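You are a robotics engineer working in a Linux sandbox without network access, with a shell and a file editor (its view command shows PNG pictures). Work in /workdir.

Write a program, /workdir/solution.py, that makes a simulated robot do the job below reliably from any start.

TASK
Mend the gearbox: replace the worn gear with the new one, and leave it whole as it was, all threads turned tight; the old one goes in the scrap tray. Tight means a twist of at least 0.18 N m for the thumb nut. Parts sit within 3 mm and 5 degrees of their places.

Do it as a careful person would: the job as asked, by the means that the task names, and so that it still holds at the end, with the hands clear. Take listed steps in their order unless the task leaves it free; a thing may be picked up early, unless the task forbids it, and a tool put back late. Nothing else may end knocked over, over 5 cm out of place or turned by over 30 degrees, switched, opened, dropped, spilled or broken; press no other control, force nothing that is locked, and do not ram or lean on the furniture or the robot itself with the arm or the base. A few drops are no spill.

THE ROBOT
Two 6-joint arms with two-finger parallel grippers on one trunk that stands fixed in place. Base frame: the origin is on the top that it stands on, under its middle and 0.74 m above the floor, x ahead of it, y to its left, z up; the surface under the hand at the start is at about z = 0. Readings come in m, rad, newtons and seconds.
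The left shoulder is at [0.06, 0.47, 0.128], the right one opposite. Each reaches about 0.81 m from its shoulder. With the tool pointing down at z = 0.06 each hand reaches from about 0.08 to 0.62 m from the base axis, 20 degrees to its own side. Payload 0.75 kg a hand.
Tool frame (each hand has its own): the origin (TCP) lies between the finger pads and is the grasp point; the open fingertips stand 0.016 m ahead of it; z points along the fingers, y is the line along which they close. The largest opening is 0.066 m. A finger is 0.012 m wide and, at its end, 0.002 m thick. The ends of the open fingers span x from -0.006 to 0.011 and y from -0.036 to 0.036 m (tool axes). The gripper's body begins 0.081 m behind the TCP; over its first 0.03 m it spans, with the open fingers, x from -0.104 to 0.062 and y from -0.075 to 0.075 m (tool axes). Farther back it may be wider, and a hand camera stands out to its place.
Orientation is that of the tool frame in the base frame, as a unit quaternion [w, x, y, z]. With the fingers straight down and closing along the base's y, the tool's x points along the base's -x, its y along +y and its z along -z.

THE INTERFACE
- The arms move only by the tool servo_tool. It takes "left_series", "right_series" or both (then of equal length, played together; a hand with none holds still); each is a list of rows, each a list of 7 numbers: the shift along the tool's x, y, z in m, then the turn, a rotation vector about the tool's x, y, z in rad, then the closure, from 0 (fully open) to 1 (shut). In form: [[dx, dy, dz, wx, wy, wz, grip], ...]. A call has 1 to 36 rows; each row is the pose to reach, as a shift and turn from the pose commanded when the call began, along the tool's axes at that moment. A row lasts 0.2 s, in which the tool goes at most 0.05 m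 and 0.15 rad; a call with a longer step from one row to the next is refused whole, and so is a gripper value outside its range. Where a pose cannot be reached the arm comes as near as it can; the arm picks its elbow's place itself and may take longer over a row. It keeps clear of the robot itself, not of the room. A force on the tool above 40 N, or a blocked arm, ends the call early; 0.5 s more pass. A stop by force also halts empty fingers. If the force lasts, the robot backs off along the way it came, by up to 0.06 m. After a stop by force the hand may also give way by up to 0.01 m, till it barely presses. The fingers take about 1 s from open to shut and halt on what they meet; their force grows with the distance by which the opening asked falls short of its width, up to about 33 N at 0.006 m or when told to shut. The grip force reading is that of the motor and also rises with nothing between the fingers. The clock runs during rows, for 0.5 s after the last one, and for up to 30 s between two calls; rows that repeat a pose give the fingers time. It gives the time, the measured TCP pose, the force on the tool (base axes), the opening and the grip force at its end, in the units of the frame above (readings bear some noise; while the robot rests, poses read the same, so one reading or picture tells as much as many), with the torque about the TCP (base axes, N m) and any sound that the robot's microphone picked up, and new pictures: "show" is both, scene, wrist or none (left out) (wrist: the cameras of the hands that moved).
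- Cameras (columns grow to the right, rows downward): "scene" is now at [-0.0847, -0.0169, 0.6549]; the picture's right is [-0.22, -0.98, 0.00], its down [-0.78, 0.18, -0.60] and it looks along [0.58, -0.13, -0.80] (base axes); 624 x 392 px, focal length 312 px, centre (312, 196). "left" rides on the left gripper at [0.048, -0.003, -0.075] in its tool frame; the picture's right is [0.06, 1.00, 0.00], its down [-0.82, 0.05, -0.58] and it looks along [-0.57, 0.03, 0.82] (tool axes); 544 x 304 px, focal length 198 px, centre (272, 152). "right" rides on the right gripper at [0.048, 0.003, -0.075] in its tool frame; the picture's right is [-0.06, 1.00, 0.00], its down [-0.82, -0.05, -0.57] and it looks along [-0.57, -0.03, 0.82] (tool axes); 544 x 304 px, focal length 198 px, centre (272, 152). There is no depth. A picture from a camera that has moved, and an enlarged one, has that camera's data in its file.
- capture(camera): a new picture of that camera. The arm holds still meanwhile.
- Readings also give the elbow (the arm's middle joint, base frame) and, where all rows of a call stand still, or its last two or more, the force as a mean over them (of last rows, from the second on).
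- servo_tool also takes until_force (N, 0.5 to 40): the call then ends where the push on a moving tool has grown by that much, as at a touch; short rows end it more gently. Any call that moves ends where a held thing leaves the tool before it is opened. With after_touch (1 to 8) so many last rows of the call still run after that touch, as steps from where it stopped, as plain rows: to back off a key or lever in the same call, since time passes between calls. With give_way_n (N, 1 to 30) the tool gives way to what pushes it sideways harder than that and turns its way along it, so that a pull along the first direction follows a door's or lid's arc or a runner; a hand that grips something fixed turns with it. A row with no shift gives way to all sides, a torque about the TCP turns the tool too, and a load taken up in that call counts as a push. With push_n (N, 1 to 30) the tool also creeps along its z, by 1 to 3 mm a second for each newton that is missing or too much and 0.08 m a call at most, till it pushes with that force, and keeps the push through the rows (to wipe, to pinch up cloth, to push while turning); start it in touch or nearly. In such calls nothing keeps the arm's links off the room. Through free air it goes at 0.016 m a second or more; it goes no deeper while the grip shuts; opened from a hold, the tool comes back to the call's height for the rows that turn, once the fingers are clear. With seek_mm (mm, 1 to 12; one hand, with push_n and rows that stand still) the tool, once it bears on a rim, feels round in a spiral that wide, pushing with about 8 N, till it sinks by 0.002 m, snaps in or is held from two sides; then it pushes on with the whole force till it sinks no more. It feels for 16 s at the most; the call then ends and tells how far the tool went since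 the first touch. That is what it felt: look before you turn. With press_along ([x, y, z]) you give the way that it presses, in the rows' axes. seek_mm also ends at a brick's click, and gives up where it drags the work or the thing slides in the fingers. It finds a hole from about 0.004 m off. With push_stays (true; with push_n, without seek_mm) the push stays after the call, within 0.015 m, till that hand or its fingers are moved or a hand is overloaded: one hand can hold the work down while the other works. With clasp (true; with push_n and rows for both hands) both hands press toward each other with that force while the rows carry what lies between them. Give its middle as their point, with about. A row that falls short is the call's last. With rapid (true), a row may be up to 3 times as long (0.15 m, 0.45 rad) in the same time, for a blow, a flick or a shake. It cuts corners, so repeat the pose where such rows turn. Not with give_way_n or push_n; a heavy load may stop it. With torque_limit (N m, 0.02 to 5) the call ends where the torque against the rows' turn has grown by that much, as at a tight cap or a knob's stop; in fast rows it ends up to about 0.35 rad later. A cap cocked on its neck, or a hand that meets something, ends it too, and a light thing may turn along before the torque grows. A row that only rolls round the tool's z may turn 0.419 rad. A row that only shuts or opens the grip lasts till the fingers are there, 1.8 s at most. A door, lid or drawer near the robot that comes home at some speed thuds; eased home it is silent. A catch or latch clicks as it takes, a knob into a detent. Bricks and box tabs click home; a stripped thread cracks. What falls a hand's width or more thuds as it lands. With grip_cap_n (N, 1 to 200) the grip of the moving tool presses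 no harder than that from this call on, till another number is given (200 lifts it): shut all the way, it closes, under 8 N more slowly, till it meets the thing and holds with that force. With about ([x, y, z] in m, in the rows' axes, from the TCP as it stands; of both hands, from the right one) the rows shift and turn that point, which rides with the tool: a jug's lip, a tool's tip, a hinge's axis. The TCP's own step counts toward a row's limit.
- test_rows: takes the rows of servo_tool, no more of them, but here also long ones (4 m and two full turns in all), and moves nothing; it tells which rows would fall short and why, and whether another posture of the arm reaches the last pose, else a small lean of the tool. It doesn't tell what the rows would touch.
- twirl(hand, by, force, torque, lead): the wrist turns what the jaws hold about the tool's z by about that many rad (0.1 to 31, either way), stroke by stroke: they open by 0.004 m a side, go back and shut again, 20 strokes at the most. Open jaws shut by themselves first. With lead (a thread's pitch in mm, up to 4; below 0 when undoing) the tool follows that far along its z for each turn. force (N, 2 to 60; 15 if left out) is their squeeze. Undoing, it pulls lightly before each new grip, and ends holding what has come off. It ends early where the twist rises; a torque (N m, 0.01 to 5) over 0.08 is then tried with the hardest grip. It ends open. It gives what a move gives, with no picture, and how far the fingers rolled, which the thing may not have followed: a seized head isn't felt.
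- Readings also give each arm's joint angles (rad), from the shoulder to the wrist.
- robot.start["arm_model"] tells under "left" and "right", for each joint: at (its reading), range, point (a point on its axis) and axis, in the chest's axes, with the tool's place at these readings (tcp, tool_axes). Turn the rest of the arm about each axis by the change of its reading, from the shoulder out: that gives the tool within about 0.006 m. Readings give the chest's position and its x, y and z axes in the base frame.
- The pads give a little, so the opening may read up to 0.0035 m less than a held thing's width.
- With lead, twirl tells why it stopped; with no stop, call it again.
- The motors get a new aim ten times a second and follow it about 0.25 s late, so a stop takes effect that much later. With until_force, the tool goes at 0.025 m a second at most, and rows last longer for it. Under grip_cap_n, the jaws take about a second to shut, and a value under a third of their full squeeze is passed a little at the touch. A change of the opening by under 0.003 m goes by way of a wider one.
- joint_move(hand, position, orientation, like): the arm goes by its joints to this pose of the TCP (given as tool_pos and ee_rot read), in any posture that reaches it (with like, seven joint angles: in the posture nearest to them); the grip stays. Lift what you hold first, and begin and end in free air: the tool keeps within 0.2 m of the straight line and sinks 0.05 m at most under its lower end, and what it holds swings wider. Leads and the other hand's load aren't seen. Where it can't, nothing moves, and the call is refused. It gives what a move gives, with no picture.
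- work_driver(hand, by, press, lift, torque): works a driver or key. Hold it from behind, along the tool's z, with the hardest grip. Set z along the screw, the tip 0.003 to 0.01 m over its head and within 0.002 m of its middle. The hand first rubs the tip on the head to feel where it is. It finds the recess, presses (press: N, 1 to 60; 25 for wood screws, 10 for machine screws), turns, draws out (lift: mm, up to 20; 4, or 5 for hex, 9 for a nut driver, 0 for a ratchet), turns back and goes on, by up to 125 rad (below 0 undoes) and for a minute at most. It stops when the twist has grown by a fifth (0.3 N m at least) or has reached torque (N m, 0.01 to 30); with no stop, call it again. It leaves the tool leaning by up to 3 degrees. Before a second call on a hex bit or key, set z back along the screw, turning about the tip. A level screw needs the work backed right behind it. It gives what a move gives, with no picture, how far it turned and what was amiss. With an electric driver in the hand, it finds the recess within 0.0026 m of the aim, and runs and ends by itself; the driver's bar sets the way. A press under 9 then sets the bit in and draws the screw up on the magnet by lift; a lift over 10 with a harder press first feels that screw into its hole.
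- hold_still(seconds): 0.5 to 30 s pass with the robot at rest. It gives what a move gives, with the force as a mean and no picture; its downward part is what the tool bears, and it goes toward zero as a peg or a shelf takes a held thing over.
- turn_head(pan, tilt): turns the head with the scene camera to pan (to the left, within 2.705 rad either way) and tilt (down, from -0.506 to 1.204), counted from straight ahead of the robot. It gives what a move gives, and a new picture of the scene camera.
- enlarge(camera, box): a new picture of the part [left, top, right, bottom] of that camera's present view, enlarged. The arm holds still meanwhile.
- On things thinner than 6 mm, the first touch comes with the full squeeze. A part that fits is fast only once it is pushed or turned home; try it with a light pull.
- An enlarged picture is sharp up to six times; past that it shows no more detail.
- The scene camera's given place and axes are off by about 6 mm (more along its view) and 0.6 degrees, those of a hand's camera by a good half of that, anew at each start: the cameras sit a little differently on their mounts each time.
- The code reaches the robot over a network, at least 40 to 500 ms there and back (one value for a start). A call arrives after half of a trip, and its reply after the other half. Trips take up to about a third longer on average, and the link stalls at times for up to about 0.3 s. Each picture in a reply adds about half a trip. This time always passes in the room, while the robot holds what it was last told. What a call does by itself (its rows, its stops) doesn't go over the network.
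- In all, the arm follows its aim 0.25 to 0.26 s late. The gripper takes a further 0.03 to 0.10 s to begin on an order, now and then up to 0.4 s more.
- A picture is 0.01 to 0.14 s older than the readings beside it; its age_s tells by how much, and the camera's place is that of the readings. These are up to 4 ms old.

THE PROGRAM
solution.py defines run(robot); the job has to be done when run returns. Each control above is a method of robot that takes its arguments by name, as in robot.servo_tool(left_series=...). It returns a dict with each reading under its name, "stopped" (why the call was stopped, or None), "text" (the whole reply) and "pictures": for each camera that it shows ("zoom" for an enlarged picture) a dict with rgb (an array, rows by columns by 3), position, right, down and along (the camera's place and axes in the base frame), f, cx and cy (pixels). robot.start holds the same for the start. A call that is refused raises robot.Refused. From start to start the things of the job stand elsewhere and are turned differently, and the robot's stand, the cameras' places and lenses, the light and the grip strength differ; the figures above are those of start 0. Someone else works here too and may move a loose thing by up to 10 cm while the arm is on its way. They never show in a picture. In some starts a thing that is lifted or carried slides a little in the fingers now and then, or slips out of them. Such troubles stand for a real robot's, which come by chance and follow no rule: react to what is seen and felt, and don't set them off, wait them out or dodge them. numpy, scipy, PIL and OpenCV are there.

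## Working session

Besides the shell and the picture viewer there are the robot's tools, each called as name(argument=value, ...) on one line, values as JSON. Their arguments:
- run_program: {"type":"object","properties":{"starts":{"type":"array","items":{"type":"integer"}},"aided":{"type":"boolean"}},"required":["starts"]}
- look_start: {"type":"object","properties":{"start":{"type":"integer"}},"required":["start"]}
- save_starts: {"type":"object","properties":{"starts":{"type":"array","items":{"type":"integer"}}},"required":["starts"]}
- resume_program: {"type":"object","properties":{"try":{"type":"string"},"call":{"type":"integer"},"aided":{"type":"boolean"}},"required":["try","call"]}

Start 0 reads:
time_s: 0.0
left_tool_pos: [0.3248, 0.1379, 0.2199]
left_ee_rot: [-0.007, 0.003, 1.0, 0.008]
left_ft_force: [-0.2, 0.1, -0.2]
left_torque: [0.0, -0.03, -0.01]
left_finger_gap: 0.0659
left_grip_force: 0.1
left_joint angles: [0.897, 0.239, 0.0, 1.285, 0.002, 1.639, 0.892]
left_elbow: [0.1427, 0.3692, 0.4052]
right_tool_pos: [0.3373, -0.0958, 0.2187]
right_ee_rot: [-0.007, 0.001, 1.0, -0.01]
right_ft_force: [0.2, 0.4, 0.1]
right_torque: [0.05, -0.01, -0.03]
right_finger_gap: 0.066
right_grip_force: 0.1
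right_joint angles: [0.932, 0.405, 0.0, 1.038, 0.002, 1.723, 0.934]
right_elbow: [0.1643, -0.3341, 0.3787]
chest position: [-0.0, 0.0001, 0.1277]
chest axes: [[1.0, 0.0, 0.0], [0.0, 1.0, 0.0], [0.0, 0.0, 1.0]]
head pan, tilt: [-0.22, 0.934]
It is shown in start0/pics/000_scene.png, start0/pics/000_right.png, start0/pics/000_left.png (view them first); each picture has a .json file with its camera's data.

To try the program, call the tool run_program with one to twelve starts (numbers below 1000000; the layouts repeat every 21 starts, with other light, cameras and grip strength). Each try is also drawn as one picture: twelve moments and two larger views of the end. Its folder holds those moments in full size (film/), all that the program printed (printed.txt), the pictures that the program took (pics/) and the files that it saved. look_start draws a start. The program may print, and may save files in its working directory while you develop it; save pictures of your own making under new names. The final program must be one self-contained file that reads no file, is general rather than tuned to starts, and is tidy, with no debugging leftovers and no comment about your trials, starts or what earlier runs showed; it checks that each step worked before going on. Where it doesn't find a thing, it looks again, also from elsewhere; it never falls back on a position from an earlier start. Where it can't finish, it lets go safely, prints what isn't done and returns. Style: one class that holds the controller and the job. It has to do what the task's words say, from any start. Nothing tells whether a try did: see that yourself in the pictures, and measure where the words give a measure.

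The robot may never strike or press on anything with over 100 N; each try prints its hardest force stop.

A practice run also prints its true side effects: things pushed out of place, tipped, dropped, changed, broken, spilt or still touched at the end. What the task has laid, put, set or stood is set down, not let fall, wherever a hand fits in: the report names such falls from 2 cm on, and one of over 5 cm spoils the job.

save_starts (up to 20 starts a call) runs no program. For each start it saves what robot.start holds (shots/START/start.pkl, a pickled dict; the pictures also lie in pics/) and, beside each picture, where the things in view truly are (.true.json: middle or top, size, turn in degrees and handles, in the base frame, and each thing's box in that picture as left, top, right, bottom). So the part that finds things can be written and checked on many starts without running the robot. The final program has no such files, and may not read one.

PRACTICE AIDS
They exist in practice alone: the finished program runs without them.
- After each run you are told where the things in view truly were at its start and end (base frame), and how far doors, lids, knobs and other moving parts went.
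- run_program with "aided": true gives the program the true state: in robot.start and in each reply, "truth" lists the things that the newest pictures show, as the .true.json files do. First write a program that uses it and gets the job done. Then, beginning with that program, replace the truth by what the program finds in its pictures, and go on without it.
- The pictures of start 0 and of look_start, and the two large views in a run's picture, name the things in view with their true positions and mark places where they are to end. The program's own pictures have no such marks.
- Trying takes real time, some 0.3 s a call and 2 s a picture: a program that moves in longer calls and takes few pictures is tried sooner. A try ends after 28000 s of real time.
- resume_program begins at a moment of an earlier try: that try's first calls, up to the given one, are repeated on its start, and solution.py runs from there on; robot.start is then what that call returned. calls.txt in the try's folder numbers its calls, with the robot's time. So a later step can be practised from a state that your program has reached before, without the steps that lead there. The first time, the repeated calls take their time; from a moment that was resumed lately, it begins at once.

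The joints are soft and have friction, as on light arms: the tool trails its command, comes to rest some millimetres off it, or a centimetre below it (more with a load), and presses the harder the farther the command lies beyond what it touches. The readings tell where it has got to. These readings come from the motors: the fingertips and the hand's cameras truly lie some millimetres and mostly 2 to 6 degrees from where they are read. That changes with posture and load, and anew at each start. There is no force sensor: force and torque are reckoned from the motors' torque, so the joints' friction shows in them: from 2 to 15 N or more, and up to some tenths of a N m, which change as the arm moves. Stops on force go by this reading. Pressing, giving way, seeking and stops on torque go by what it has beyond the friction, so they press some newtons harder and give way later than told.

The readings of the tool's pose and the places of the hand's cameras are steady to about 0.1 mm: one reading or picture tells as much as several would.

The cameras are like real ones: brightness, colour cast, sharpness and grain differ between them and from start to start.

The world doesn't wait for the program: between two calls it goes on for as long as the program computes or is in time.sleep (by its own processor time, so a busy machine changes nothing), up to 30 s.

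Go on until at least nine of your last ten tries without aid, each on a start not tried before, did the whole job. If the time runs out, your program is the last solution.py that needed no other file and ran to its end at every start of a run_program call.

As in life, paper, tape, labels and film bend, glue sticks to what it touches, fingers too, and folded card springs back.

```bash
cd /workdir; ls -laR . | head -60; cat start0/pics/*.json; nproc; free -g; python3 -V
```

```text
.:
total 16
drwxr-xr-x  4 agent agent 4096 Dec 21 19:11 .
drwxr-xr-x 22 root  root  4096 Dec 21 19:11 ..
drwxr-xr-x  2 agent agent 4096 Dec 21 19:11 pics
drwxr-xr-x  3 agent agent 4096 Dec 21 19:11 start0

./pics:
total 8
drwxr-xr-x 2 agent agent 4096 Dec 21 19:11 .
drwxr-xr-x 4 agent agent 4096 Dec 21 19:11 ..

./start0:
total 12
drwxr-xr-x 3 agent agent 4096 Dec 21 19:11 .
drwxr-xr-x 4 agent agent 4096 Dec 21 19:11 ..
drwxr-xr-x 2 agent agent 4096 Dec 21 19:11 pics

./start0/pics:
total 768
drwxr-xr-x 2 agent agent   4096 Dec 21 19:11 .
drwxr-xr-x 3 agent agent   4096 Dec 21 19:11 ..
-rw-r--r-- 1 agent agent    198 Jan  1  1970 000_left.json
-rw-r--r-- 1 agent agent 206087 Jan  1  1970 000_left.png
-rw-r--r-- 1 agent agent    200 Jan  1  1970 000_right.json
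-rw-r--r-- 1 agent agent 215243 Jan  1  1970 000_right.png
-rw-r--r-- 1 agent agent    199 Jan  1  1970 000_scene.json
-rw-r--r-- 1 agent agent 335916 Jan  1  1970 000_scene.png
{"position": [0.2783, 0.1349, 0.2952], "right": [-0.0539, 0.9985, 0.0154], "down": [0.8251, 0.0359, 0.5638], "along": [0.5623, 0.0431, -0.8257], "f": 197.9, "cx": 272.0, "cy": 152.0, "age_s": 0.089}{"position": [0.2897, -0.0918, 0.2948], "right": [0.0612, 0.9979, -0.0208], "down": [0.8256, -0.0389, 0.5629], "along": [0.561, -0.0517, -0.8263], "f": 197.9, "cx": 272.0, "cy": 152.0, "age_s": 0.095}{"position": [-0.0847, -0.0169, 0.6549], "right": [-0.218, -0.9759, 0.0], "down": [-0.784, 0.1752, -0.5955], "along": [0.5812, -0.1298, -0.8033], "f": 312.3, "cx": 312.0, "cy": 196.0, "age_s": 0.118}2
               total        used        free      shared  buff/cache   available
Mem:               3           0           3           0           0           3
Swap:              0           0           0
Python 3.13.15
```

View /workdir/start0/pics/000_scene.png

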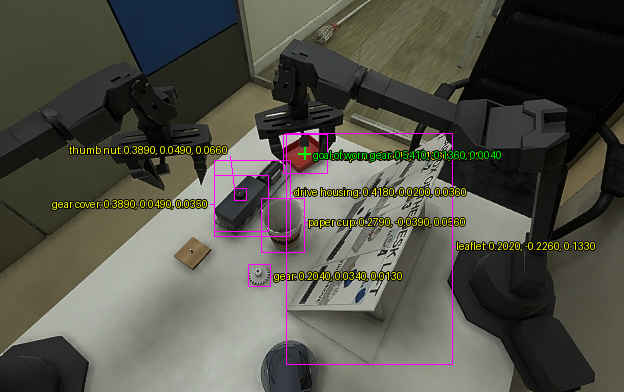

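View /workdir/start0/pics/000_right.png

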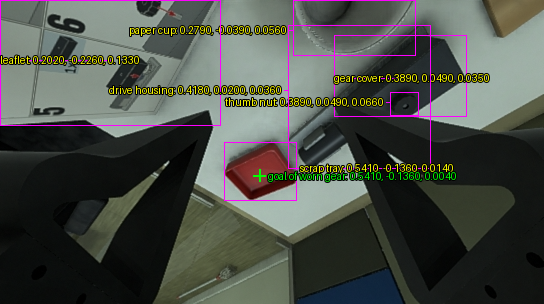

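View /workdir/start0/pics/000_left.png

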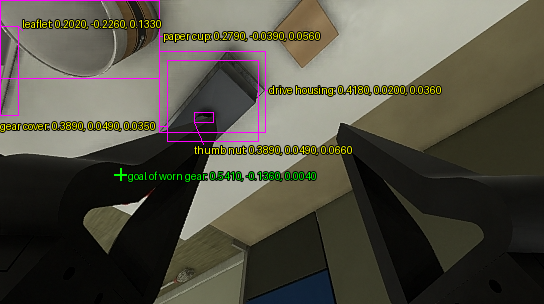

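save_starts(starts=[0,1,2,3,4,5,6,7,8,9,10,11,12,13,14,15,16,17,18,19])

```text
shots/0: start.pkl, pics/000_scene.true.json, pics/000_right.true.json, pics/000_left.true.json
shots/1: start.pkl, pics/000_scene.true.json, pics/000_right.true.json, pics/000_left.true.json
shots/2: start.pkl, pics/000_scene.true.json, pics/000_right.true.json, pics/000_left.true.json
shots/3: start.pkl, pics/000_scene.true.json, pics/000_right.true.json, pics/000_left.true.json
start 4: the simulator could not run this start; take another
shots/5: start.pkl, pics/000_scene.true.json, pics/000_right.true.json, pics/000_left.true.json
shots/6: start.pkl, pics/000_scene.true.json, pics/000_right.true.json, pics/000_left.true.json
start 7: the simulator could not run this start; take another
shots/8: start.pkl, pics/000_scene.true.json, pics/000_right.true.json, pics/000_left.true.json
shots/9: start.pkl, pics/000_scene.true.json, pics/000_right.true.json, pics/000_left.true.json
shots/10: start.pkl, pics/000_scene.true.json, pics/000_right.true.json, pics/000_left.true.json
shots/11: start.pkl, pics/000_scene.true.json, pics/000_right.true.json, pics/000_left.true.json
shots/12: start.pkl, pics/000_scene.true.json, pics/000_right.true.json, pics/000_left.true.json
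shots/13: start.pkl, pics/000_scene.true.json, pics/000_right.true.json, pics/000_left.true.json
shots/14: start.pkl, pics/000_scene.true.json, pics/000_right.true.json, pics/000_left.true.json
shots/15: start.pkl, pics/000_scene.true.json, pics/000_right.true.json, pics/000_left.true.json
start 16: the simulator could not run this start; take another
shots/17: start.pkl, pics/000_scene.true.json, pics/000_right.true.json, pics/000_left.true.json
shots/18: start.pkl, pics/000_scene.true.json, pics/000_right.true.json, pics/000_left.true.json
shots/19: start.pkl, pics/000_scene.true.json, pics/000_right.true.json, pics/000_left.true.json
```

look_start(start=1)

```text
time_s: 0.0
left_tool_pos: [0.3348, 0.1127, 0.219]
left_ee_rot: [-0.006, 0.002, 1.0, 0.01]
left_ft_force: [-0.2, 0.2, 0.4]
left_torque: [0.0, 0.0, 0.02]
left_finger_gap: 0.0662
left_grip_force: 0.0
left_joint angles: [0.916, 0.34, 0.0, 1.136, -0.002, 1.686, 0.911]
left_elbow: [0.1561, 0.3445, 0.3902]
right_tool_pos: [0.3188, -0.1529, 0.2674]
right_ee_rot: [-0.008, -0.002, 1.0, -0.009]
right_ft_force: [0.5, 0.1, 0.0]
right_torque: [-0.02, 0.0, -0.03]
right_finger_gap: 0.0659
right_grip_force: 0.0
right_joint angles: [0.885, 0.206, 0.0, 1.171, 0.002, 1.787, 0.881]
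right_elbow: [0.1369, -0.3782, 0.4073]
chest position: [-0.0001, -0.0001, 0.1281]
chest axes: [[1.0, -0.0002, 0.0], [0.0002, 1.0, 0.0], [0.0, 0.0, 1.0]]
head pan, tilt: [-0.209, 0.77]
pictures: runs/002_start1/pics/000_scene.png, runs/002_start1/pics/000_right.png, runs/002_start1/pics/000_left.png
```

```bash
cd /workdir; ls shots/0 shots/0/pics; cat shots/0/pics/000_scene.true.json; echo; cat shots/1/pics/000_scene.true.json; python3 -c "
import pickle
d=pickle.load(open('shots/0/start.pkl','rb'))
for k,v in d.items():
    if k=='pictures':
        for c,p in v.items(): print(c,{a:(b if a!='rgb' else b.shape) for a,b in p.items()})
    else: print(k,v)
"; pip list 2>/dev/null
```

```text
shots/0:
pics
start.pkl

shots/0/pics:
000_left.json
000_left.png
000_left.true.json
000_right.json
000_right.png
000_right.true.json
000_scene.json
000_scene.png
000_scene.true.json
{"time_s": 0.0, "things": [{"name": "gear", "centre": [0.204, 0.034, 0.013], "size": [0.047, 0.047, 0.026], "yaw": -172.0, "tilt": 0, "foot_top_z": [0.0, 0.026], "box": [248, 264, 270, 286]}, {"name": "gear cover", "centre": [0.389, 0.049, 0.035], "size": [0.128, 0.058, 0.046], "yaw": 135.0, "tilt": 0, "foot_top_z": [0.012, 0.058], "box": [214, 175, 268, 231]}, {"name": "thumb nut", "centre": [0.389, 0.049, 0.066], "size": [0.026, 0.026, 0.016], "yaw": 135.0, "tilt": 0, "foot_top_z": [0.058, 0.074], "box": [234, 188, 246, 200]}, {"name": "scrap tray", "top": [0.541, -0.136, 0.004], "size": [0.104, 0.084], "yaw": 118.0}, {"name": "paper cup", "centre": [0.279, -0.039, 0.056], "size": [0.09, 0.088, 0.112], "yaw": 120.0, "tilt": 0, "foot_top_z": [0.0, 0.112], "box": [261, 198, 304, 252]}, {"name": "leaflet", "centre": [0.202, -0.226, 0.133], "size": [0.42, 0.193, 0.265], "yaw": 136.0, "tilt": 0, "foot_top_z":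 [0.0, 0.265], "box": [286, 133, 452, 364]}, {"name": "drive housing", "centre": [0.418, 0.02, 0.036], "size": [0.227, 0.072, 0.071], "yaw": 135.0, "tilt": 0, "foot_top_z": [0.0, 0.071], "box": [214, 160, 290, 236]}, {"name": "scrap tray", "centre": [0.541, -0.136, 0.014], "size": [0.11, 0.09, 0.028], "yaw": 118.0, "tilt": 0, "foot_top_z": [0.0, 0.028], "box": [283, 134, 327, 173]}]}
{"time_s": 0.0, "things": [{"name": "gear", "centre": [0.449, 0.08, 0.013], "size": [0.047, 0.047, 0.026], "yaw": -31.0, "tilt": 0, "foot_top_z": [0.0, 0.026], "box": [230, 238, 247, 253]}, {"name": "gear cover", "centre": [0.389, -0.021, 0.035], "size": [0.128, 0.058, 0.046], "yaw": 135.0, "tilt": 0, "foot_top_z": [0.012, 0.058], "box": [251, 225, 299, 278]}, {"name": "thumb nut", "centre": [0.389, -0.021, 0.066], "size": [0.026, 0.026, 0.016], "yaw": 135.0, "tilt": 0, "foot_top_z": [0.058, 0.074], "box": [270, 238, 280, 248]}, {"name": "scrap tray", "top": [0.545, -0.232, 0.004], "size": [0.104, 0.084], "yaw": 124.0}, {"name": "paper cup", "centre": [0.279, -0.11, 0.056], "size": [0.09, 0.088, 0.112], "yaw": 120.0, "tilt": 0, "foot_top_z": [0.0, 0.112], "box": [298, 247, 338, 300]}, {"name": "leaflet", "centre": [0.227, -0.349, 0.133], "size": [0.42, 0.193, 0.265], "yaw": 134.0, "tilt": 0, "foot_top_z": [0.0, 0.265], "box": [339, 182, 492, 392]}, {"name": "drive housing", "centre": [0.418, -0.051, 0.036], "size": [0.227, 0.072, 0.071], "yaw": 135.0, "tilt": 0, "foot_top_z": [0.0, 0.071], "box": [249, 212, 318, 284]}, {"name": "scrap tray", "centre": [0.545, -0.232, 0.014], "size": [0.11, 0.09, 0.028], "yaw": 124.0, "tilt": 0, "foot_top_z": [0.0, 0.028], "box": [316, 187, 357, 222]}]}stopped None
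text time_s: 0.0
left_tool_pos: [0.3248, 0.1379, 0.2199]
left_ee_rot: [-0.007, 0.003, 1.0, 0.008]
left_ft_force: [-0.2, 0.1, -0.2]
left_torque: [0.0, -0.03, -0.01]
left_finger_gap: 0.0659
left_grip_force: 0.1
left_joint angles: [0.897, 0.239, 0.0, 1.285, 0.002, 1.639, 0.892]
left_elbow: [0.1427, 0.3692, 0.4052]
right_tool_pos: [0.3373, -0.0958, 0.2187]
right_ee_rot: [-0.007, 0.001, 1.0, -0.01]
right_ft_force: [0.2, 0.4, 0.1]
right_torque: [0.05, -0.01, -0.03]
right_finger_gap: 0.066
right_grip_force: 0.1
right_joint angles: [0.932, 0.405, 0.0, 1.038, 0.002, 1.723, 0.934]
right_elbow: [0.1643, -0.3341, 0.3787]
chest position: [-0.0, 0.0001, 0.1277]
chest axes: [[1.0, 0.0, 0.0], [0.0, 1.0, 0.0], [0.0, 0.0, 1.0]]
head pan, tilt: [-0.22, 0.934]
time_s 0.0
left_tool_pos [0.3248, 0.1379, 0.2199]
left_ee_rot [-0.007, 0.003, 1.0, 0.008]
left_ft_force [-0.2, 0.1, -0.2]
left_torque [0.0, -0.03, -0.01]
left_finger_gap 0.0659
left_grip_force 0.1
left_joint angles [0.897, 0.239, 0.0, 1.285, 0.002, 1.639, 0.892]
left_elbow [0.1427, 0.3692, 0.4052]
right_tool_pos [0.3373, -0.0958, 0.2187]
right_ee_rot [-0.007, 0.001, 1.0, -0.01]
right_ft_force [0.2, 0.4, 0.1]
right_torque [0.05, -0.01, -0.03]
right_finger_gap 0.066
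right_grip_force 0.1
right_joint angles [0.932, 0.405, 0.0, 1.038, 0.002, 1.723, 0.934]
right_elbow [0.1643, -0.3341, 0.3787]
chest position [-0.0, 0.0001, 0.1277]
chest axes [[1.0, 0.0, 0.0], [0.0, 1.0, 0.0], [0.0, 0.0, 1.0]]
head pan, tilt [-0.22, 0.934]
scene {'position': array([-0.0847, -0.0169,  0.6549]), 'right': array([-0.218 , -0.9759,  0.    ]), 'down': array([-0.784 ,  0.1752, -0.5955]), 'along': array([ 0.5812, -0.1298, -0.8033]), 'f': 312.3, 'cx': 312.0, 'cy': 196.0, 'age_s': 0.118, 'rgb': (392, 624, 3)}
right {'position': array([ 0.2897, -0.0918,  0.2948]), 'right': array([ 0.0612,  0.9979, -0.0208]), 'down': array([ 0.8256, -0.0389,  0.5629]), 'along': array([ 0.561 , -0.0517, -0.8263]), 'f': 197.9, 'cx': 272.0, 'cy': 152.0, 'age_s': 0.095, 'rgb': (304, 544, 3)}
left {'position': array([0.2783, 0.1349, 0.2952]), 'right': array([-0.0539,  0.9985,  0.0154]), 'down': array([0.8251, 0.0359, 0.5638]), 'along': array([ 0.5623,  0.0431, -0.8257]), 'f': 197.9, 'cx': 272.0, 'cy': 152.0, 'age_s': 0.089, 'rgb': (304, 544, 3)}
arm_model {'left': {'at': [0.89745, 0.23963, 0.0, 1.28386, 0.00105, 1.63904, 0.89151], 'range': [[-3.05433, 3.05433], [-1.81514, 1.22173], [0.0, 0.0], [0.03491, 3.10669], [-3.05433, 3.05433], [-1.8326, 2.19911], [-3.05433, 3.05433]], 'point': [[0.06, 0.47, -0.048], [0.06, 0.47, 0.0], [0.06, 0.47, 0.0], [0.1405, 0.3691, 0.2773], [0.2651, 0.2129, 0.2868], [0.3274, 0.1349, 0.2915], [0.3259, 0.1365, 0.1868]], 'axis': [[0.0, 0.0, -1.0], [0.7817, 0.6236, 0.0], [0.0, 0.0, 0.0], [0.7817, 0.6236, 0.0], [-0.6229, 0.7809, -0.0473], [0.7818, 0.6236, -0.0011], [0.0139, -0.0157, 0.9998]], 'slides': [False, False, False, False, False, False, False], 'tcp': [0.3247, 0.138, 0.0918], 'tool_axes': [[-0.9999, 0.0051, 0.0132], [0.0053, 0.9999, 0.0156], [-0.0131, 0.0157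, -0.9998]]}, 'right': {'at': [0.93288, 0.40457, 0.0, 1.03917, 0.00105, 1.72229, 0.93358], 'range': [[-3.05433, 3.05433], [-1.81514, 1.22173], [0.0, 0.0], [0.03491, 3.10669], [-3.05433, 3.05433], [-1.8326, 2.19911], [-3.05433, 3.05433]], 'point': [[0.06, -0.47, -0.048], [0.06, -0.47, 0.0], [0.06, -0.47, 0.0], [0.1629, -0.3312, 0.2524], [0.2811, -0.1718, 0.2777], [0.3402, -0.0921, 0.2904], [0.3386, -0.0941, 0.1857]], 'axis': [[0.0, 0.0, 1.0], [-0.8033, 0.5956, 0.0], [0.0, 0.0, 0.0], [-0.8033, 0.5956, 0.0], [0.5908, 0.7968, 0.1266], [-0.8034, 0.5955, 0.0011], [-0.0154, -0.019, -0.9997]], 'slides': [False, False, False, False, False, False, False], 'tcp': [0.3372, -0.0959, 0.0907], 'tool_axes': [[-0.9999, 0.0015, 0.0146], [0.0012, 0.9998, -0.019], [-0.0146, -0.019, -0.9997]]}}
```

View /workdir/runs/002_start1/pics/000_scene.png

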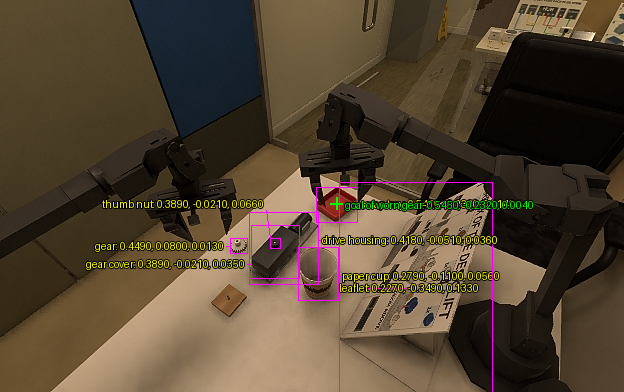

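```bash
cd /workdir; cat > /tmp/ls.py <<'E'
import json,glob,pickle,numpy as np
from PIL import Image
ims=[]
for s in sorted(int(x.split('/')[1]) for x in glob.glob('shots/*')):
    T={}
    for c in ('scene','left','right'):
        for t in json.load(open(f'shots/{s}/pics/000_{c}.true.json'))['things']:
            if 'centre' in t: T[t['name']]=t
    d=pickle.load(open(f'shots/{s}/start.pkl','rb'))
    print('--',s,d['left_tool_pos'],d['right_tool_pos'],d['head pan, tilt'],d['pictures']['scene']['position'],d['pictures']['scene']['f'],d['pictures']['left']['f'], d['arm_model']['left']['point'][1], d['chest position'])
    for n,t in sorted(T.items()): print('    ',n,t['centre'],t['size'],t['yaw'])
    ims.append(d['pictures']['scene']['rgb'])
for k in range(0,len(ims),6):
    sub=ims[k:k+6]
    while len(sub)<6: sub.append(np.zeros_like(ims[0]))
    Image.fromarray(np.vstack([np.hstack(sub[i:i+2]) for i in (0,2,4)])).save(f'pics/mont{k//6}.png')
E
python3 /tmp/ls.py
```

```text
-- 0 [0.3248, 0.1379, 0.2199] [0.3373, -0.0958, 0.2187] [-0.22, 0.934] [-0.0847 -0.0169  0.6549] 312.3 197.9 [0.06, 0.47, 0.0] [-0.0, 0.0001, 0.1277]
     drive housing [0.418, 0.02, 0.036] [0.227, 0.072, 0.071] 135.0
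     gear [0.204, 0.034, 0.013] [0.047, 0.047, 0.026] -172.0
     gear cover [0.389, 0.049, 0.035] [0.128, 0.058, 0.046] 135.0
     leaflet [0.202, -0.226, 0.133] [0.42, 0.193, 0.265] 136.0
     paper cup [0.279, -0.039, 0.056] [0.09, 0.088, 0.112] 120.0
     scrap tray [0.541, -0.136, 0.014] [0.11, 0.09, 0.028] 118.0
     thumb nut [0.389, 0.049, 0.066] [0.026, 0.026, 0.016] 135.0
-- 1 [0.3348, 0.1127, 0.219] [0.3188, -0.1529, 0.2674] [-0.209, 0.77] [-0.0757 -0.0179  0.6683] 285.3 197.9 [0.06, 0.47, 0.0] [-0.0001, -0.0001, 0.1281]
     drive housing [0.418, -0.051, 0.036] [0.227, 0.072, 0.071] 135.0
     gear [0.449, 0.08, 0.013] [0.047, 0.047, 0.026] -31.0
     gear cover [0.389, -0.021, 0.035] [0.128, 0.058, 0.046] 135.0
     leaflet [0.227, -0.349, 0.133] [0.42, 0.193, 0.265] 134.0
     paper cup [0.279, -0.11, 0.056] [0.09, 0.088, 0.112] 120.0
     scrap tray [0.545, -0.232, 0.014] [0.11, 0.09, 0.028] 124.0
     thumb nut [0.389, -0.021, 0.066] [0.026, 0.026, 0.016] 135.0
-- 2 [0.337, 0.1027, 0.2188] [0.2998, -0.1871, 0.2623] [0.047, 0.803] [-0.0755  0.0039  0.6654] 266.3 197.9 [0.06, 0.47, 0.0] [0.0001, 0.0001, 0.1279]
     drive housing [0.419, -0.05, 0.036] [0.227, 0.072, 0.071] 135.0
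     gear [0.242, 0.105, 0.021] [0.047, 0.047, 0.026] -134.0
     gear cover [0.389, -0.021, 0.035] [0.128, 0.058, 0.046] 135.0
     leaflet [0.261, -0.163, 0.166] [0.42, 0.193, 0.265] 88.0
     paper cup [0.408, -0.193, 0.037] [0.09, 0.088, 0.112] -176.0
     scrap tray [0.507, -0.256, 0.014] [0.11, 0.09, 0.028] 106.0
     thumb nut [0.389, -0.021, 0.066] [0.026, 0.026, 0.016] 135.0
-- 3 [0.3144, 0.1631, 0.2691] [0.2791, -0.0683, 0.2471] [0.264, 0.925] [-0.085   0.0203  0.6555] 314.0 197.9 [0.06, 0.47, 0.0] [0.0001, 0.0001, 0.128]
     drive housing [0.418, 0.02, 0.036] [0.227, 0.072, 0.071] 135.0
     gear [0.406, 0.164, 0.013] [0.047, 0.047, 0.026] 61.0
     gear cover [0.389, 0.049, 0.035] [0.128, 0.058, 0.046] 135.0
     leaflet [0.243, -0.265, 0.133] [0.42, 0.193, 0.265] 132.0
     paper cup [0.279, -0.039, 0.056] [0.09, 0.088, 0.112] 120.0
     scrap tray [0.592, -0.139, 0.014] [0.11, 0.09, 0.028] 99.0
     thumb nut [0.389, 0.049, 0.066] [0.026, 0.026, 0.016] 135.0
-- 5 [0.3222, 0.1436, 0.2196] [0.3345, -0.1099, 0.2188] [-0.026, 0.979] [-0.0858 -0.0019  0.6513] 258.5 197.9 [0.06, 0.47, 0.0] [-0.0001, -0.0001, 0.1281]
     drive housing [0.418, 0.02, 0.036] [0.227, 0.072, 0.071] 135.0
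     gear [0.26, 0.136, 0.018] [0.047, 0.047, 0.026] -54.0
     gear cover [0.389, 0.049, 0.035] [0.128, 0.058, 0.046] 135.0
     leaflet [0.171, -0.228, 0.133] [0.42, 0.193, 0.265] 133.0
     paper cup [0.279, -0.039, 0.056] [0.09, 0.088, 0.112] 120.0
     scrap tray [0.634, -0.072, 0.014] [0.11, 0.09, 0.028] 152.0
     thumb nut [0.389, 0.049, 0.066] [0.026, 0.026, 0.016] 135.0
-- 6 [0.3382, 0.0992, 0.2185] [0.3057, -0.1756, 0.2484] [-0.312, 1.014] [-0.0915 -0.022   0.6489] 265.2 197.9 [0.06, 0.47, 0.0] [-0.0001, -0.0001, 0.128]
     drive housing [0.418, -0.051, 0.036] [0.227, 0.072, 0.071] 135.0
     gear [0.338, 0.106, 0.021] [0.047, 0.047, 0.026] -65.0
     gear cover [0.389, -0.021, 0.035] [0.128, 0.058, 0.046] 135.0
     leaflet [0.219, -0.305, 0.133] [0.42, 0.193, 0.265] 138.0
     paper cup [0.279, -0.11, 0.056] [0.09, 0.088, 0.112] 120.0
     scrap tray [0.522, -0.251, 0.014] [0.11, 0.09, 0.028] 173.0
     thumb nut [0.389, -0.021, 0.066] [0.026, 0.026, 0.016] 135.0
-- 8 [0.3018, 0.1847, 0.2637] [0.2792, -0.07, 0.2693] [0.168, 1.019] [-0.0895  0.0119  0.6484] 322.9 197.9 [0.06, 0.47, 0.0] [0.0002, -0.0001, 0.1279]
     drive housing [0.348, 0.02, 0.036] [0.227, 0.072, 0.071] 135.0
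     gear [0.14, 0.229, 0.013] [0.047, 0.047, 0.026] 21.0
     gear cover [0.318, 0.049, 0.035] [0.128, 0.058, 0.046] 135.0
     leaflet [0.126, -0.269, 0.133] [0.42, 0.193, 0.265] 143.0
     paper cup [0.209, -0.039, 0.056] [0.09, 0.088, 0.112] 120.0
     scrap tray [0.489, -0.131, 0.014] [0.11, 0.09, 0.028] 157.0
     thumb nut [0.318, 0.049, 0.066] [0.026, 0.026, 0.016] 135.0
-- 9 [0.3367, 0.1035, 0.2188] [0.2964, -0.1921, 0.2775] [0.096, 0.993] [-0.087   0.007   0.6504] 274.9 197.9 [0.06, 0.47, 0.0] [-0.0001, 0.0, 0.1278]
     drive housing [0.418, -0.051, 0.036] [0.227, 0.072, 0.071] 135.0
     gear [0.455, 0.046, 0.013] [0.047, 0.047, 0.026] -18.0
     gear cover [0.389, -0.021, 0.035] [0.128, 0.058, 0.046] 135.0
     leaflet [0.147, -0.242, 0.133] [0.42, 0.193, 0.265] 135.0
     paper cup [0.279, -0.11, 0.056] [0.09, 0.088, 0.112] 120.0
     scrap tray [0.529, -0.252, 0.014] [0.11, 0.09, 0.028] 161.0
     thumb nut [0.389, -0.021, 0.066] [0.026, 0.026, 0.016] 135.0
-- 10 [0.3003, 0.187, 0.3011] [0.3343, -0.1066, 0.2191] [0.23, 0.911] [-0.0836  0.0179  0.6565] 251.0 197.9 [0.06, 0.47, 0.0] [-0.0002, 0.0001, 0.1281]
     drive housing [0.418, 0.02, 0.036] [0.227, 0.072, 0.071] 135.0
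     gear [0.147, 0.124, 0.013] [0.047, 0.047, 0.026] -99.0
     gear cover [0.389, 0.049, 0.035] [0.128, 0.058, 0.046] 135.0
     leaflet [0.18, -0.236, 0.133] [0.42, 0.193, 0.265] 139.0
     paper cup [0.279, -0.039, 0.056] [0.09, 0.088, 0.112] 120.0
     scrap tray [0.518, -0.162, 0.014] [0.11, 0.09, 0.028] 166.0
     thumb nut [0.389, 0.049, 0.066] [0.026, 0.026, 0.016] 135.0
-- 11 [0.3257, 0.1359, 0.2197] [0.3339, -0.1111, 0.2191] [0.295, 0.838] [-0.0808  0.024   0.6625] 323.9 197.9 [0.06, 0.47, 0.0] [0.0, -0.0003, 0.1277]
     drive housing [0.383, -0.015, 0.036] [0.227, 0.072, 0.071] 135.0
     gear [0.215, 0.233, 0.013] [0.047, 0.047, 0.026] 131.0
     gear cover [0.354, 0.014, 0.035] [0.128, 0.058, 0.046] 135.0
     leaflet [0.142, -0.259, 0.133] [0.42, 0.193, 0.265] 145.0
     paper cup [0.244, -0.074, 0.056] [0.09, 0.088, 0.112] 120.0
     scrap tray [0.494, -0.195, 0.014] [0.11, 0.09, 0.028] 139.0
     thumb nut [0.354, 0.014, 0.066] [0.026, 0.026, 0.016] 135.0
-- 12 [0.3266, 0.1333, 0.2195] [0.2806, -0.0652, 0.2707] [0.01, 0.934] [-0.0829  0.0008  0.6548] 311.4 197.9 [0.06, 0.47, 0.0] [-0.0, 0.0003, 0.1279]
     drive housing [0.418, 0.02, 0.036] [0.227, 0.072, 0.071] 135.0
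     gear [0.25, 0.139, 0.013] [0.047, 0.047, 0.026] -128.0
     gear cover [0.389, 0.049, 0.035] [0.128, 0.058, 0.046] 135.0
     leaflet [0.243, -0.26, 0.133] [0.42, 0.193, 0.265] 137.0
     paper cup [0.279, -0.039, 0.056] [0.09, 0.088, 0.112] 120.0
     scrap tray [0.583, -0.138, 0.014] [0.11, 0.09, 0.028] 121.0
     thumb nut [0.389, 0.049, 0.066] [0.026, 0.026, 0.016] 135.0
-- 13 [0.3251, 0.1379, 0.2193] [0.3286, -0.1264, 0.2192] [-0.122, 0.745] [-0.0732 -0.0107  0.6705] 264.9 197.9 [0.06, 0.47, 0.0] [-0.0, 0.0001, 0.128]
     drive housing [0.383, -0.015, 0.036] [0.227, 0.072, 0.071] 135.0
     gear [0.488, 0.042, 0.013] [0.047, 0.047, 0.026] -129.0
     gear cover [0.354, 0.014, 0.035] [0.128, 0.058, 0.046] 135.0
     leaflet [0.132, -0.245, 0.133] [0.42, 0.193, 0.265] 148.0
     paper cup [0.244, -0.074, 0.056] [0.09, 0.088, 0.112] 120.0
     scrap tray [0.54, -0.19, 0.014] [0.11, 0.09, 0.028] 168.0
     thumb nut [0.354, 0.014, 0.066] [0.026, 0.026, 0.016] 135.0
-- 14 [0.2802, 0.217, 0.2967] [0.3445, -0.069, 0.2184] [0.101, 1.058] [-0.0914  0.007   0.6458] 260.4 197.9 [0.06, 0.47, 0.0] [0.0001, 0.0001, 0.1281]
     drive housing [0.383, 0.055, 0.036] [0.227, 0.072, 0.071] 135.0
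     gear [0.126, 0.098, 0.013] [0.047, 0.047, 0.026] -102.0
     gear cover [0.354, 0.085, 0.035] [0.128, 0.058, 0.046] 135.0
     leaflet [0.173, -0.253, 0.133] [0.42, 0.193, 0.265] 156.0
     paper cup [0.244, -0.004, 0.056] [0.09, 0.088, 0.112] 120.0
     scrap tray [0.573, -0.088, 0.014] [0.11, 0.09, 0.028] 161.0
     thumb nut [0.354, 0.085, 0.066] [0.026, 0.026, 0.016] 135.0
-- 15 [0.3708, 0.1925, 0.2197] [0.3368, -0.1004, 0.2422] [0.168, 0.995] [-0.0878  0.0123  0.6503] 243.1 197.9 [0.06, 0.47, 0.0] [-0.0001, -0.0, 0.1281]
     drive housing [0.383, 0.056, 0.036] [0.227, 0.072, 0.071] 135.0
     gear [0.245, 0.156, 0.019] [0.047, 0.047, 0.026] -71.0
     gear cover [0.354, 0.085, 0.035] [0.128, 0.058, 0.046] 135.0
     leaflet [0.17, -0.239, 0.133] [0.42, 0.193, 0.265] 136.0
     paper cup [0.244, -0.004, 0.056] [0.09, 0.088, 0.112] 120.0
     scrap tray [0.523, -0.142, 0.014] [0.11, 0.09, 0.028] 119.0
     thumb nut [0.354, 0.085, 0.066] [0.026, 0.026, 0.016] 135.0
-- 17 [0.3189, 0.1521, 0.2196] [0.3405, -0.086, 0.2186] [0.038, 0.972] [-0.0854  0.0028  0.6518] 287.1 197.9 [0.06, 0.47, 0.0] [-0.0001, -0.0, 0.1278]
     drive housing [0.418, 0.02, 0.036] [0.227, 0.072, 0.071] 135.0
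     gear [0.267, 0.212, 0.02] [0.047, 0.047, 0.026] -47.0
     gear cover [0.389, 0.049, 0.035] [0.128, 0.058, 0.046] 135.0
     leaflet [0.184, -0.22, 0.133] [0.42, 0.193, 0.265] 136.0
     paper cup [0.279, -0.039, 0.056] [0.09, 0.088, 0.112] 120.0
     scrap tray [0.549, -0.146, 0.014] [0.11, 0.09, 0.028] 120.0
     thumb nut [0.389, 0.049, 0.066] [0.026, 0.026, 0.016] 135.0
-- 18 [0.3066, 0.1771, 0.2788] [0.3318, -0.1172, 0.2189] [-0.318, 0.955] [-0.088  -0.0237  0.6533] 263.3 197.9 [0.06, 0.47, 0.0] [0.0003, -0.0, 0.1282]
     drive housing [0.383, 0.056, 0.036] [0.227, 0.072, 0.071] 135.0
     gear [0.45, 0.109, 0.013] [0.047, 0.047, 0.026] 11.0
     gear cover [0.354, 0.085, 0.035] [0.128, 0.058, 0.046] 135.0
     leaflet [0.183, -0.268, 0.133] [0.42, 0.193, 0.265] 146.0
     paper cup [0.244, -0.004, 0.056] [0.09, 0.088, 0.112] 120.0
     scrap tray [0.498, -0.127, 0.014] [0.11, 0.09, 0.028] 167.0
     thumb nut [0.354, 0.085, 0.066] [0.026, 0.026, 0.016] 135.0
-- 19 [0.2922, 0.2013, 0.3017] [0.3433, -0.0729, 0.2181] [0.079, 0.841] [-0.0777  0.0065  0.6622] 255.5 197.9 [0.06, 0.47, 0.0] [-0.0, -0.0, 0.1281]
     drive housing [0.383, 0.055, 0.036] [0.227, 0.072, 0.071] 135.0
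     gear [0.175, 0.121, 0.013] [0.047, 0.047, 0.026] 15.0
     gear cover [0.354, 0.085, 0.035] [0.128, 0.058, 0.046] 135.0
     leaflet [0.172, -0.26, 0.133] [0.42, 0.193, 0.265] 128.0
     paper cup [0.244, -0.004, 0.056] [0.09, 0.088, 0.112] 120.0
     scrap tray [0.584, -0.018, 0.014] [0.11, 0.09, 0.028] 132.0
     thumb nut [0.354, 0.085, 0.066] [0.026, 0.026, 0.016] 135.0
```

View /workdir/pics/mont0.png

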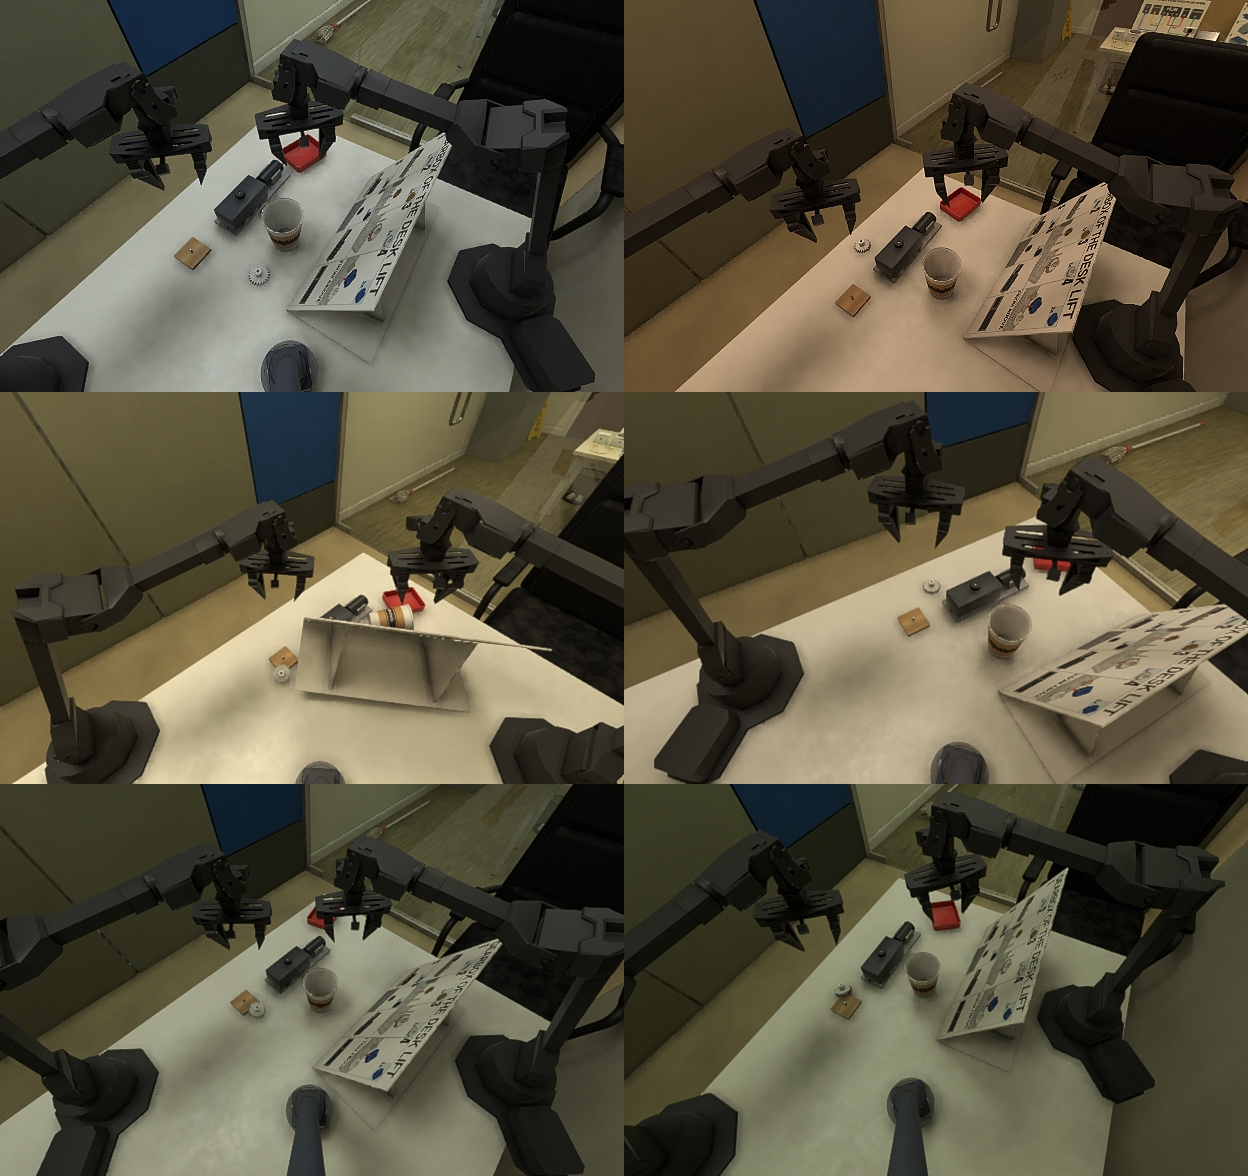

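View /workdir/pics/mont1.png

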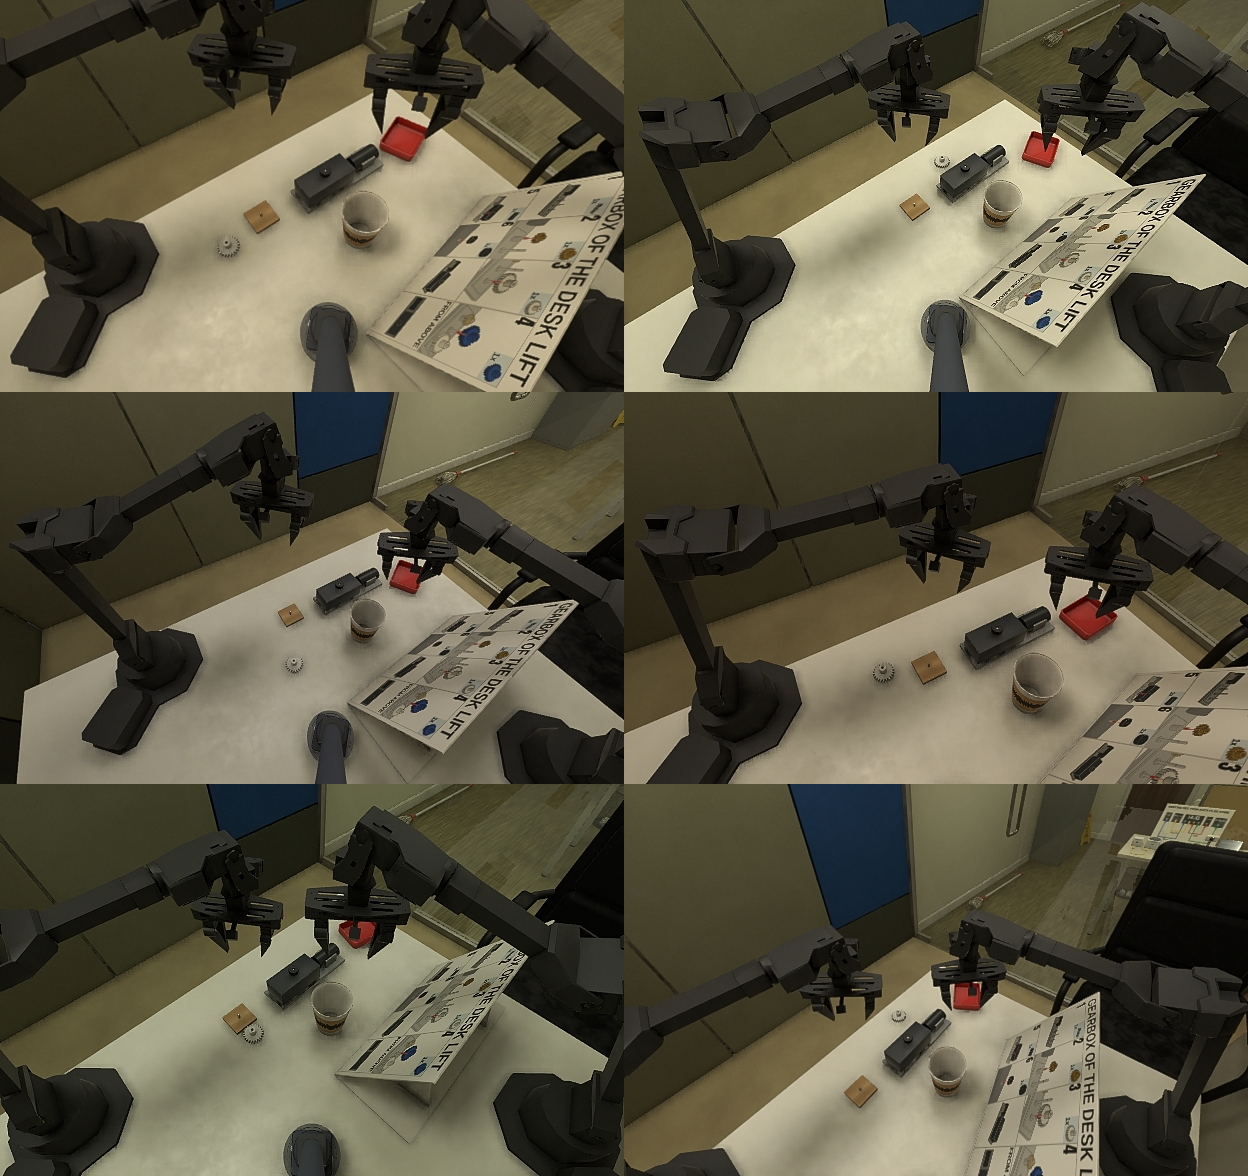

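View /workdir/pics/mont2.png

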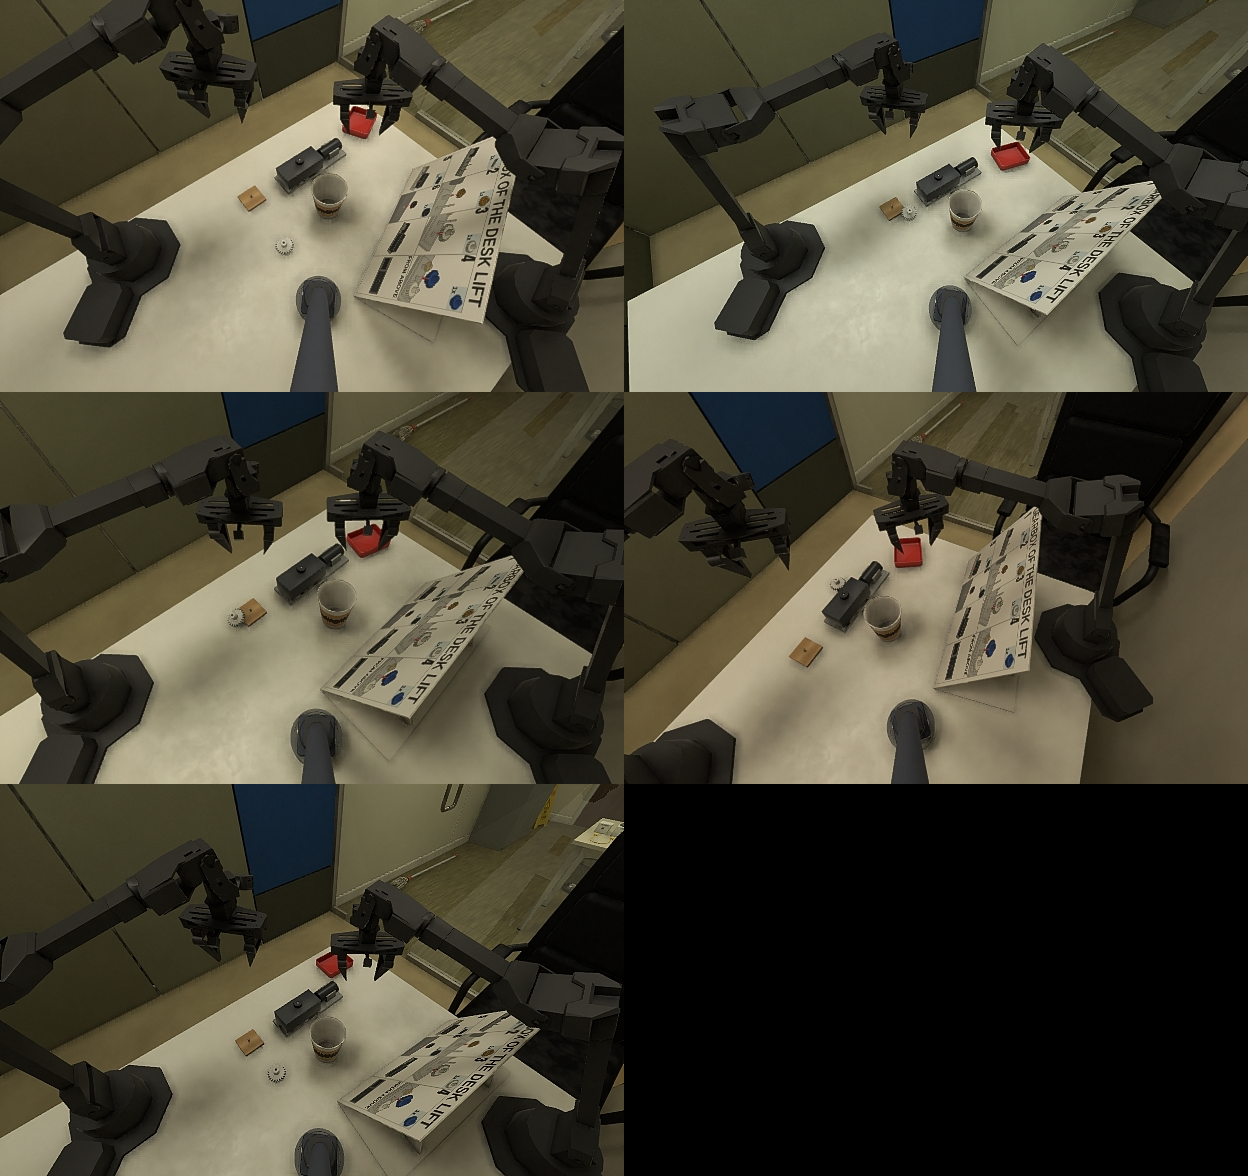

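```bash
cd /workdir; cat > solution.py <<'E'
import numpy as np
def proj(p,P):
    d=np.array(P)-p['position']
    z=d@p['along']
    return p['cx']+p['f']*(d@p['right'])/z, p['cy']+p['f']*(d@p['down'])/z
def run(robot):
    r=robot.turn_head(pan=-0.5,tilt=1.0)
    print(r['text'])
    p=r['pictures']['scene']
    for t in r['truth']:
        print(t)
    T={t['name']:t for t in r['truth'] if 'centre' in t}
    b=T['leaflet']['box']
    r=robot.enlarge(camera='scene',box=b)
    print(r['text']); z=r['pictures']['zoom']; print({k:(v if k!='rgb' else v.shape) for k,v in z.items()})
    cx=(b[0]+b[2])//2; 
    h=(b[3]-b[1])//3
    for i in range(3):
        robot.enlarge(camera='scene',box=[b[0],b[1]+i*h-5,b[2],b[1]+(i+1)*h+5])
    r=robot.turn_head(pan=0.2,tilt=1.0)
    p=r['pictures']['scene']
    T={t['name']:t for t in r['truth'] if 'centre' in t}
    for P,w in ((T['drive housing']['centre'],52),(T['gear']['centre'],30),([0.30,0.17,0.01],40)):
        u,v=proj(p,P)
        r=robot.enlarge(camera='scene',box=[int(u-w),int(v-w*.8),int(u+w),int(v+w*.8)])
        z=r['pictures']['zoom']; print({k:(v if k!='rgb' else v.shape) for k,v in z.items()})
E
```

```text
(no output)
```

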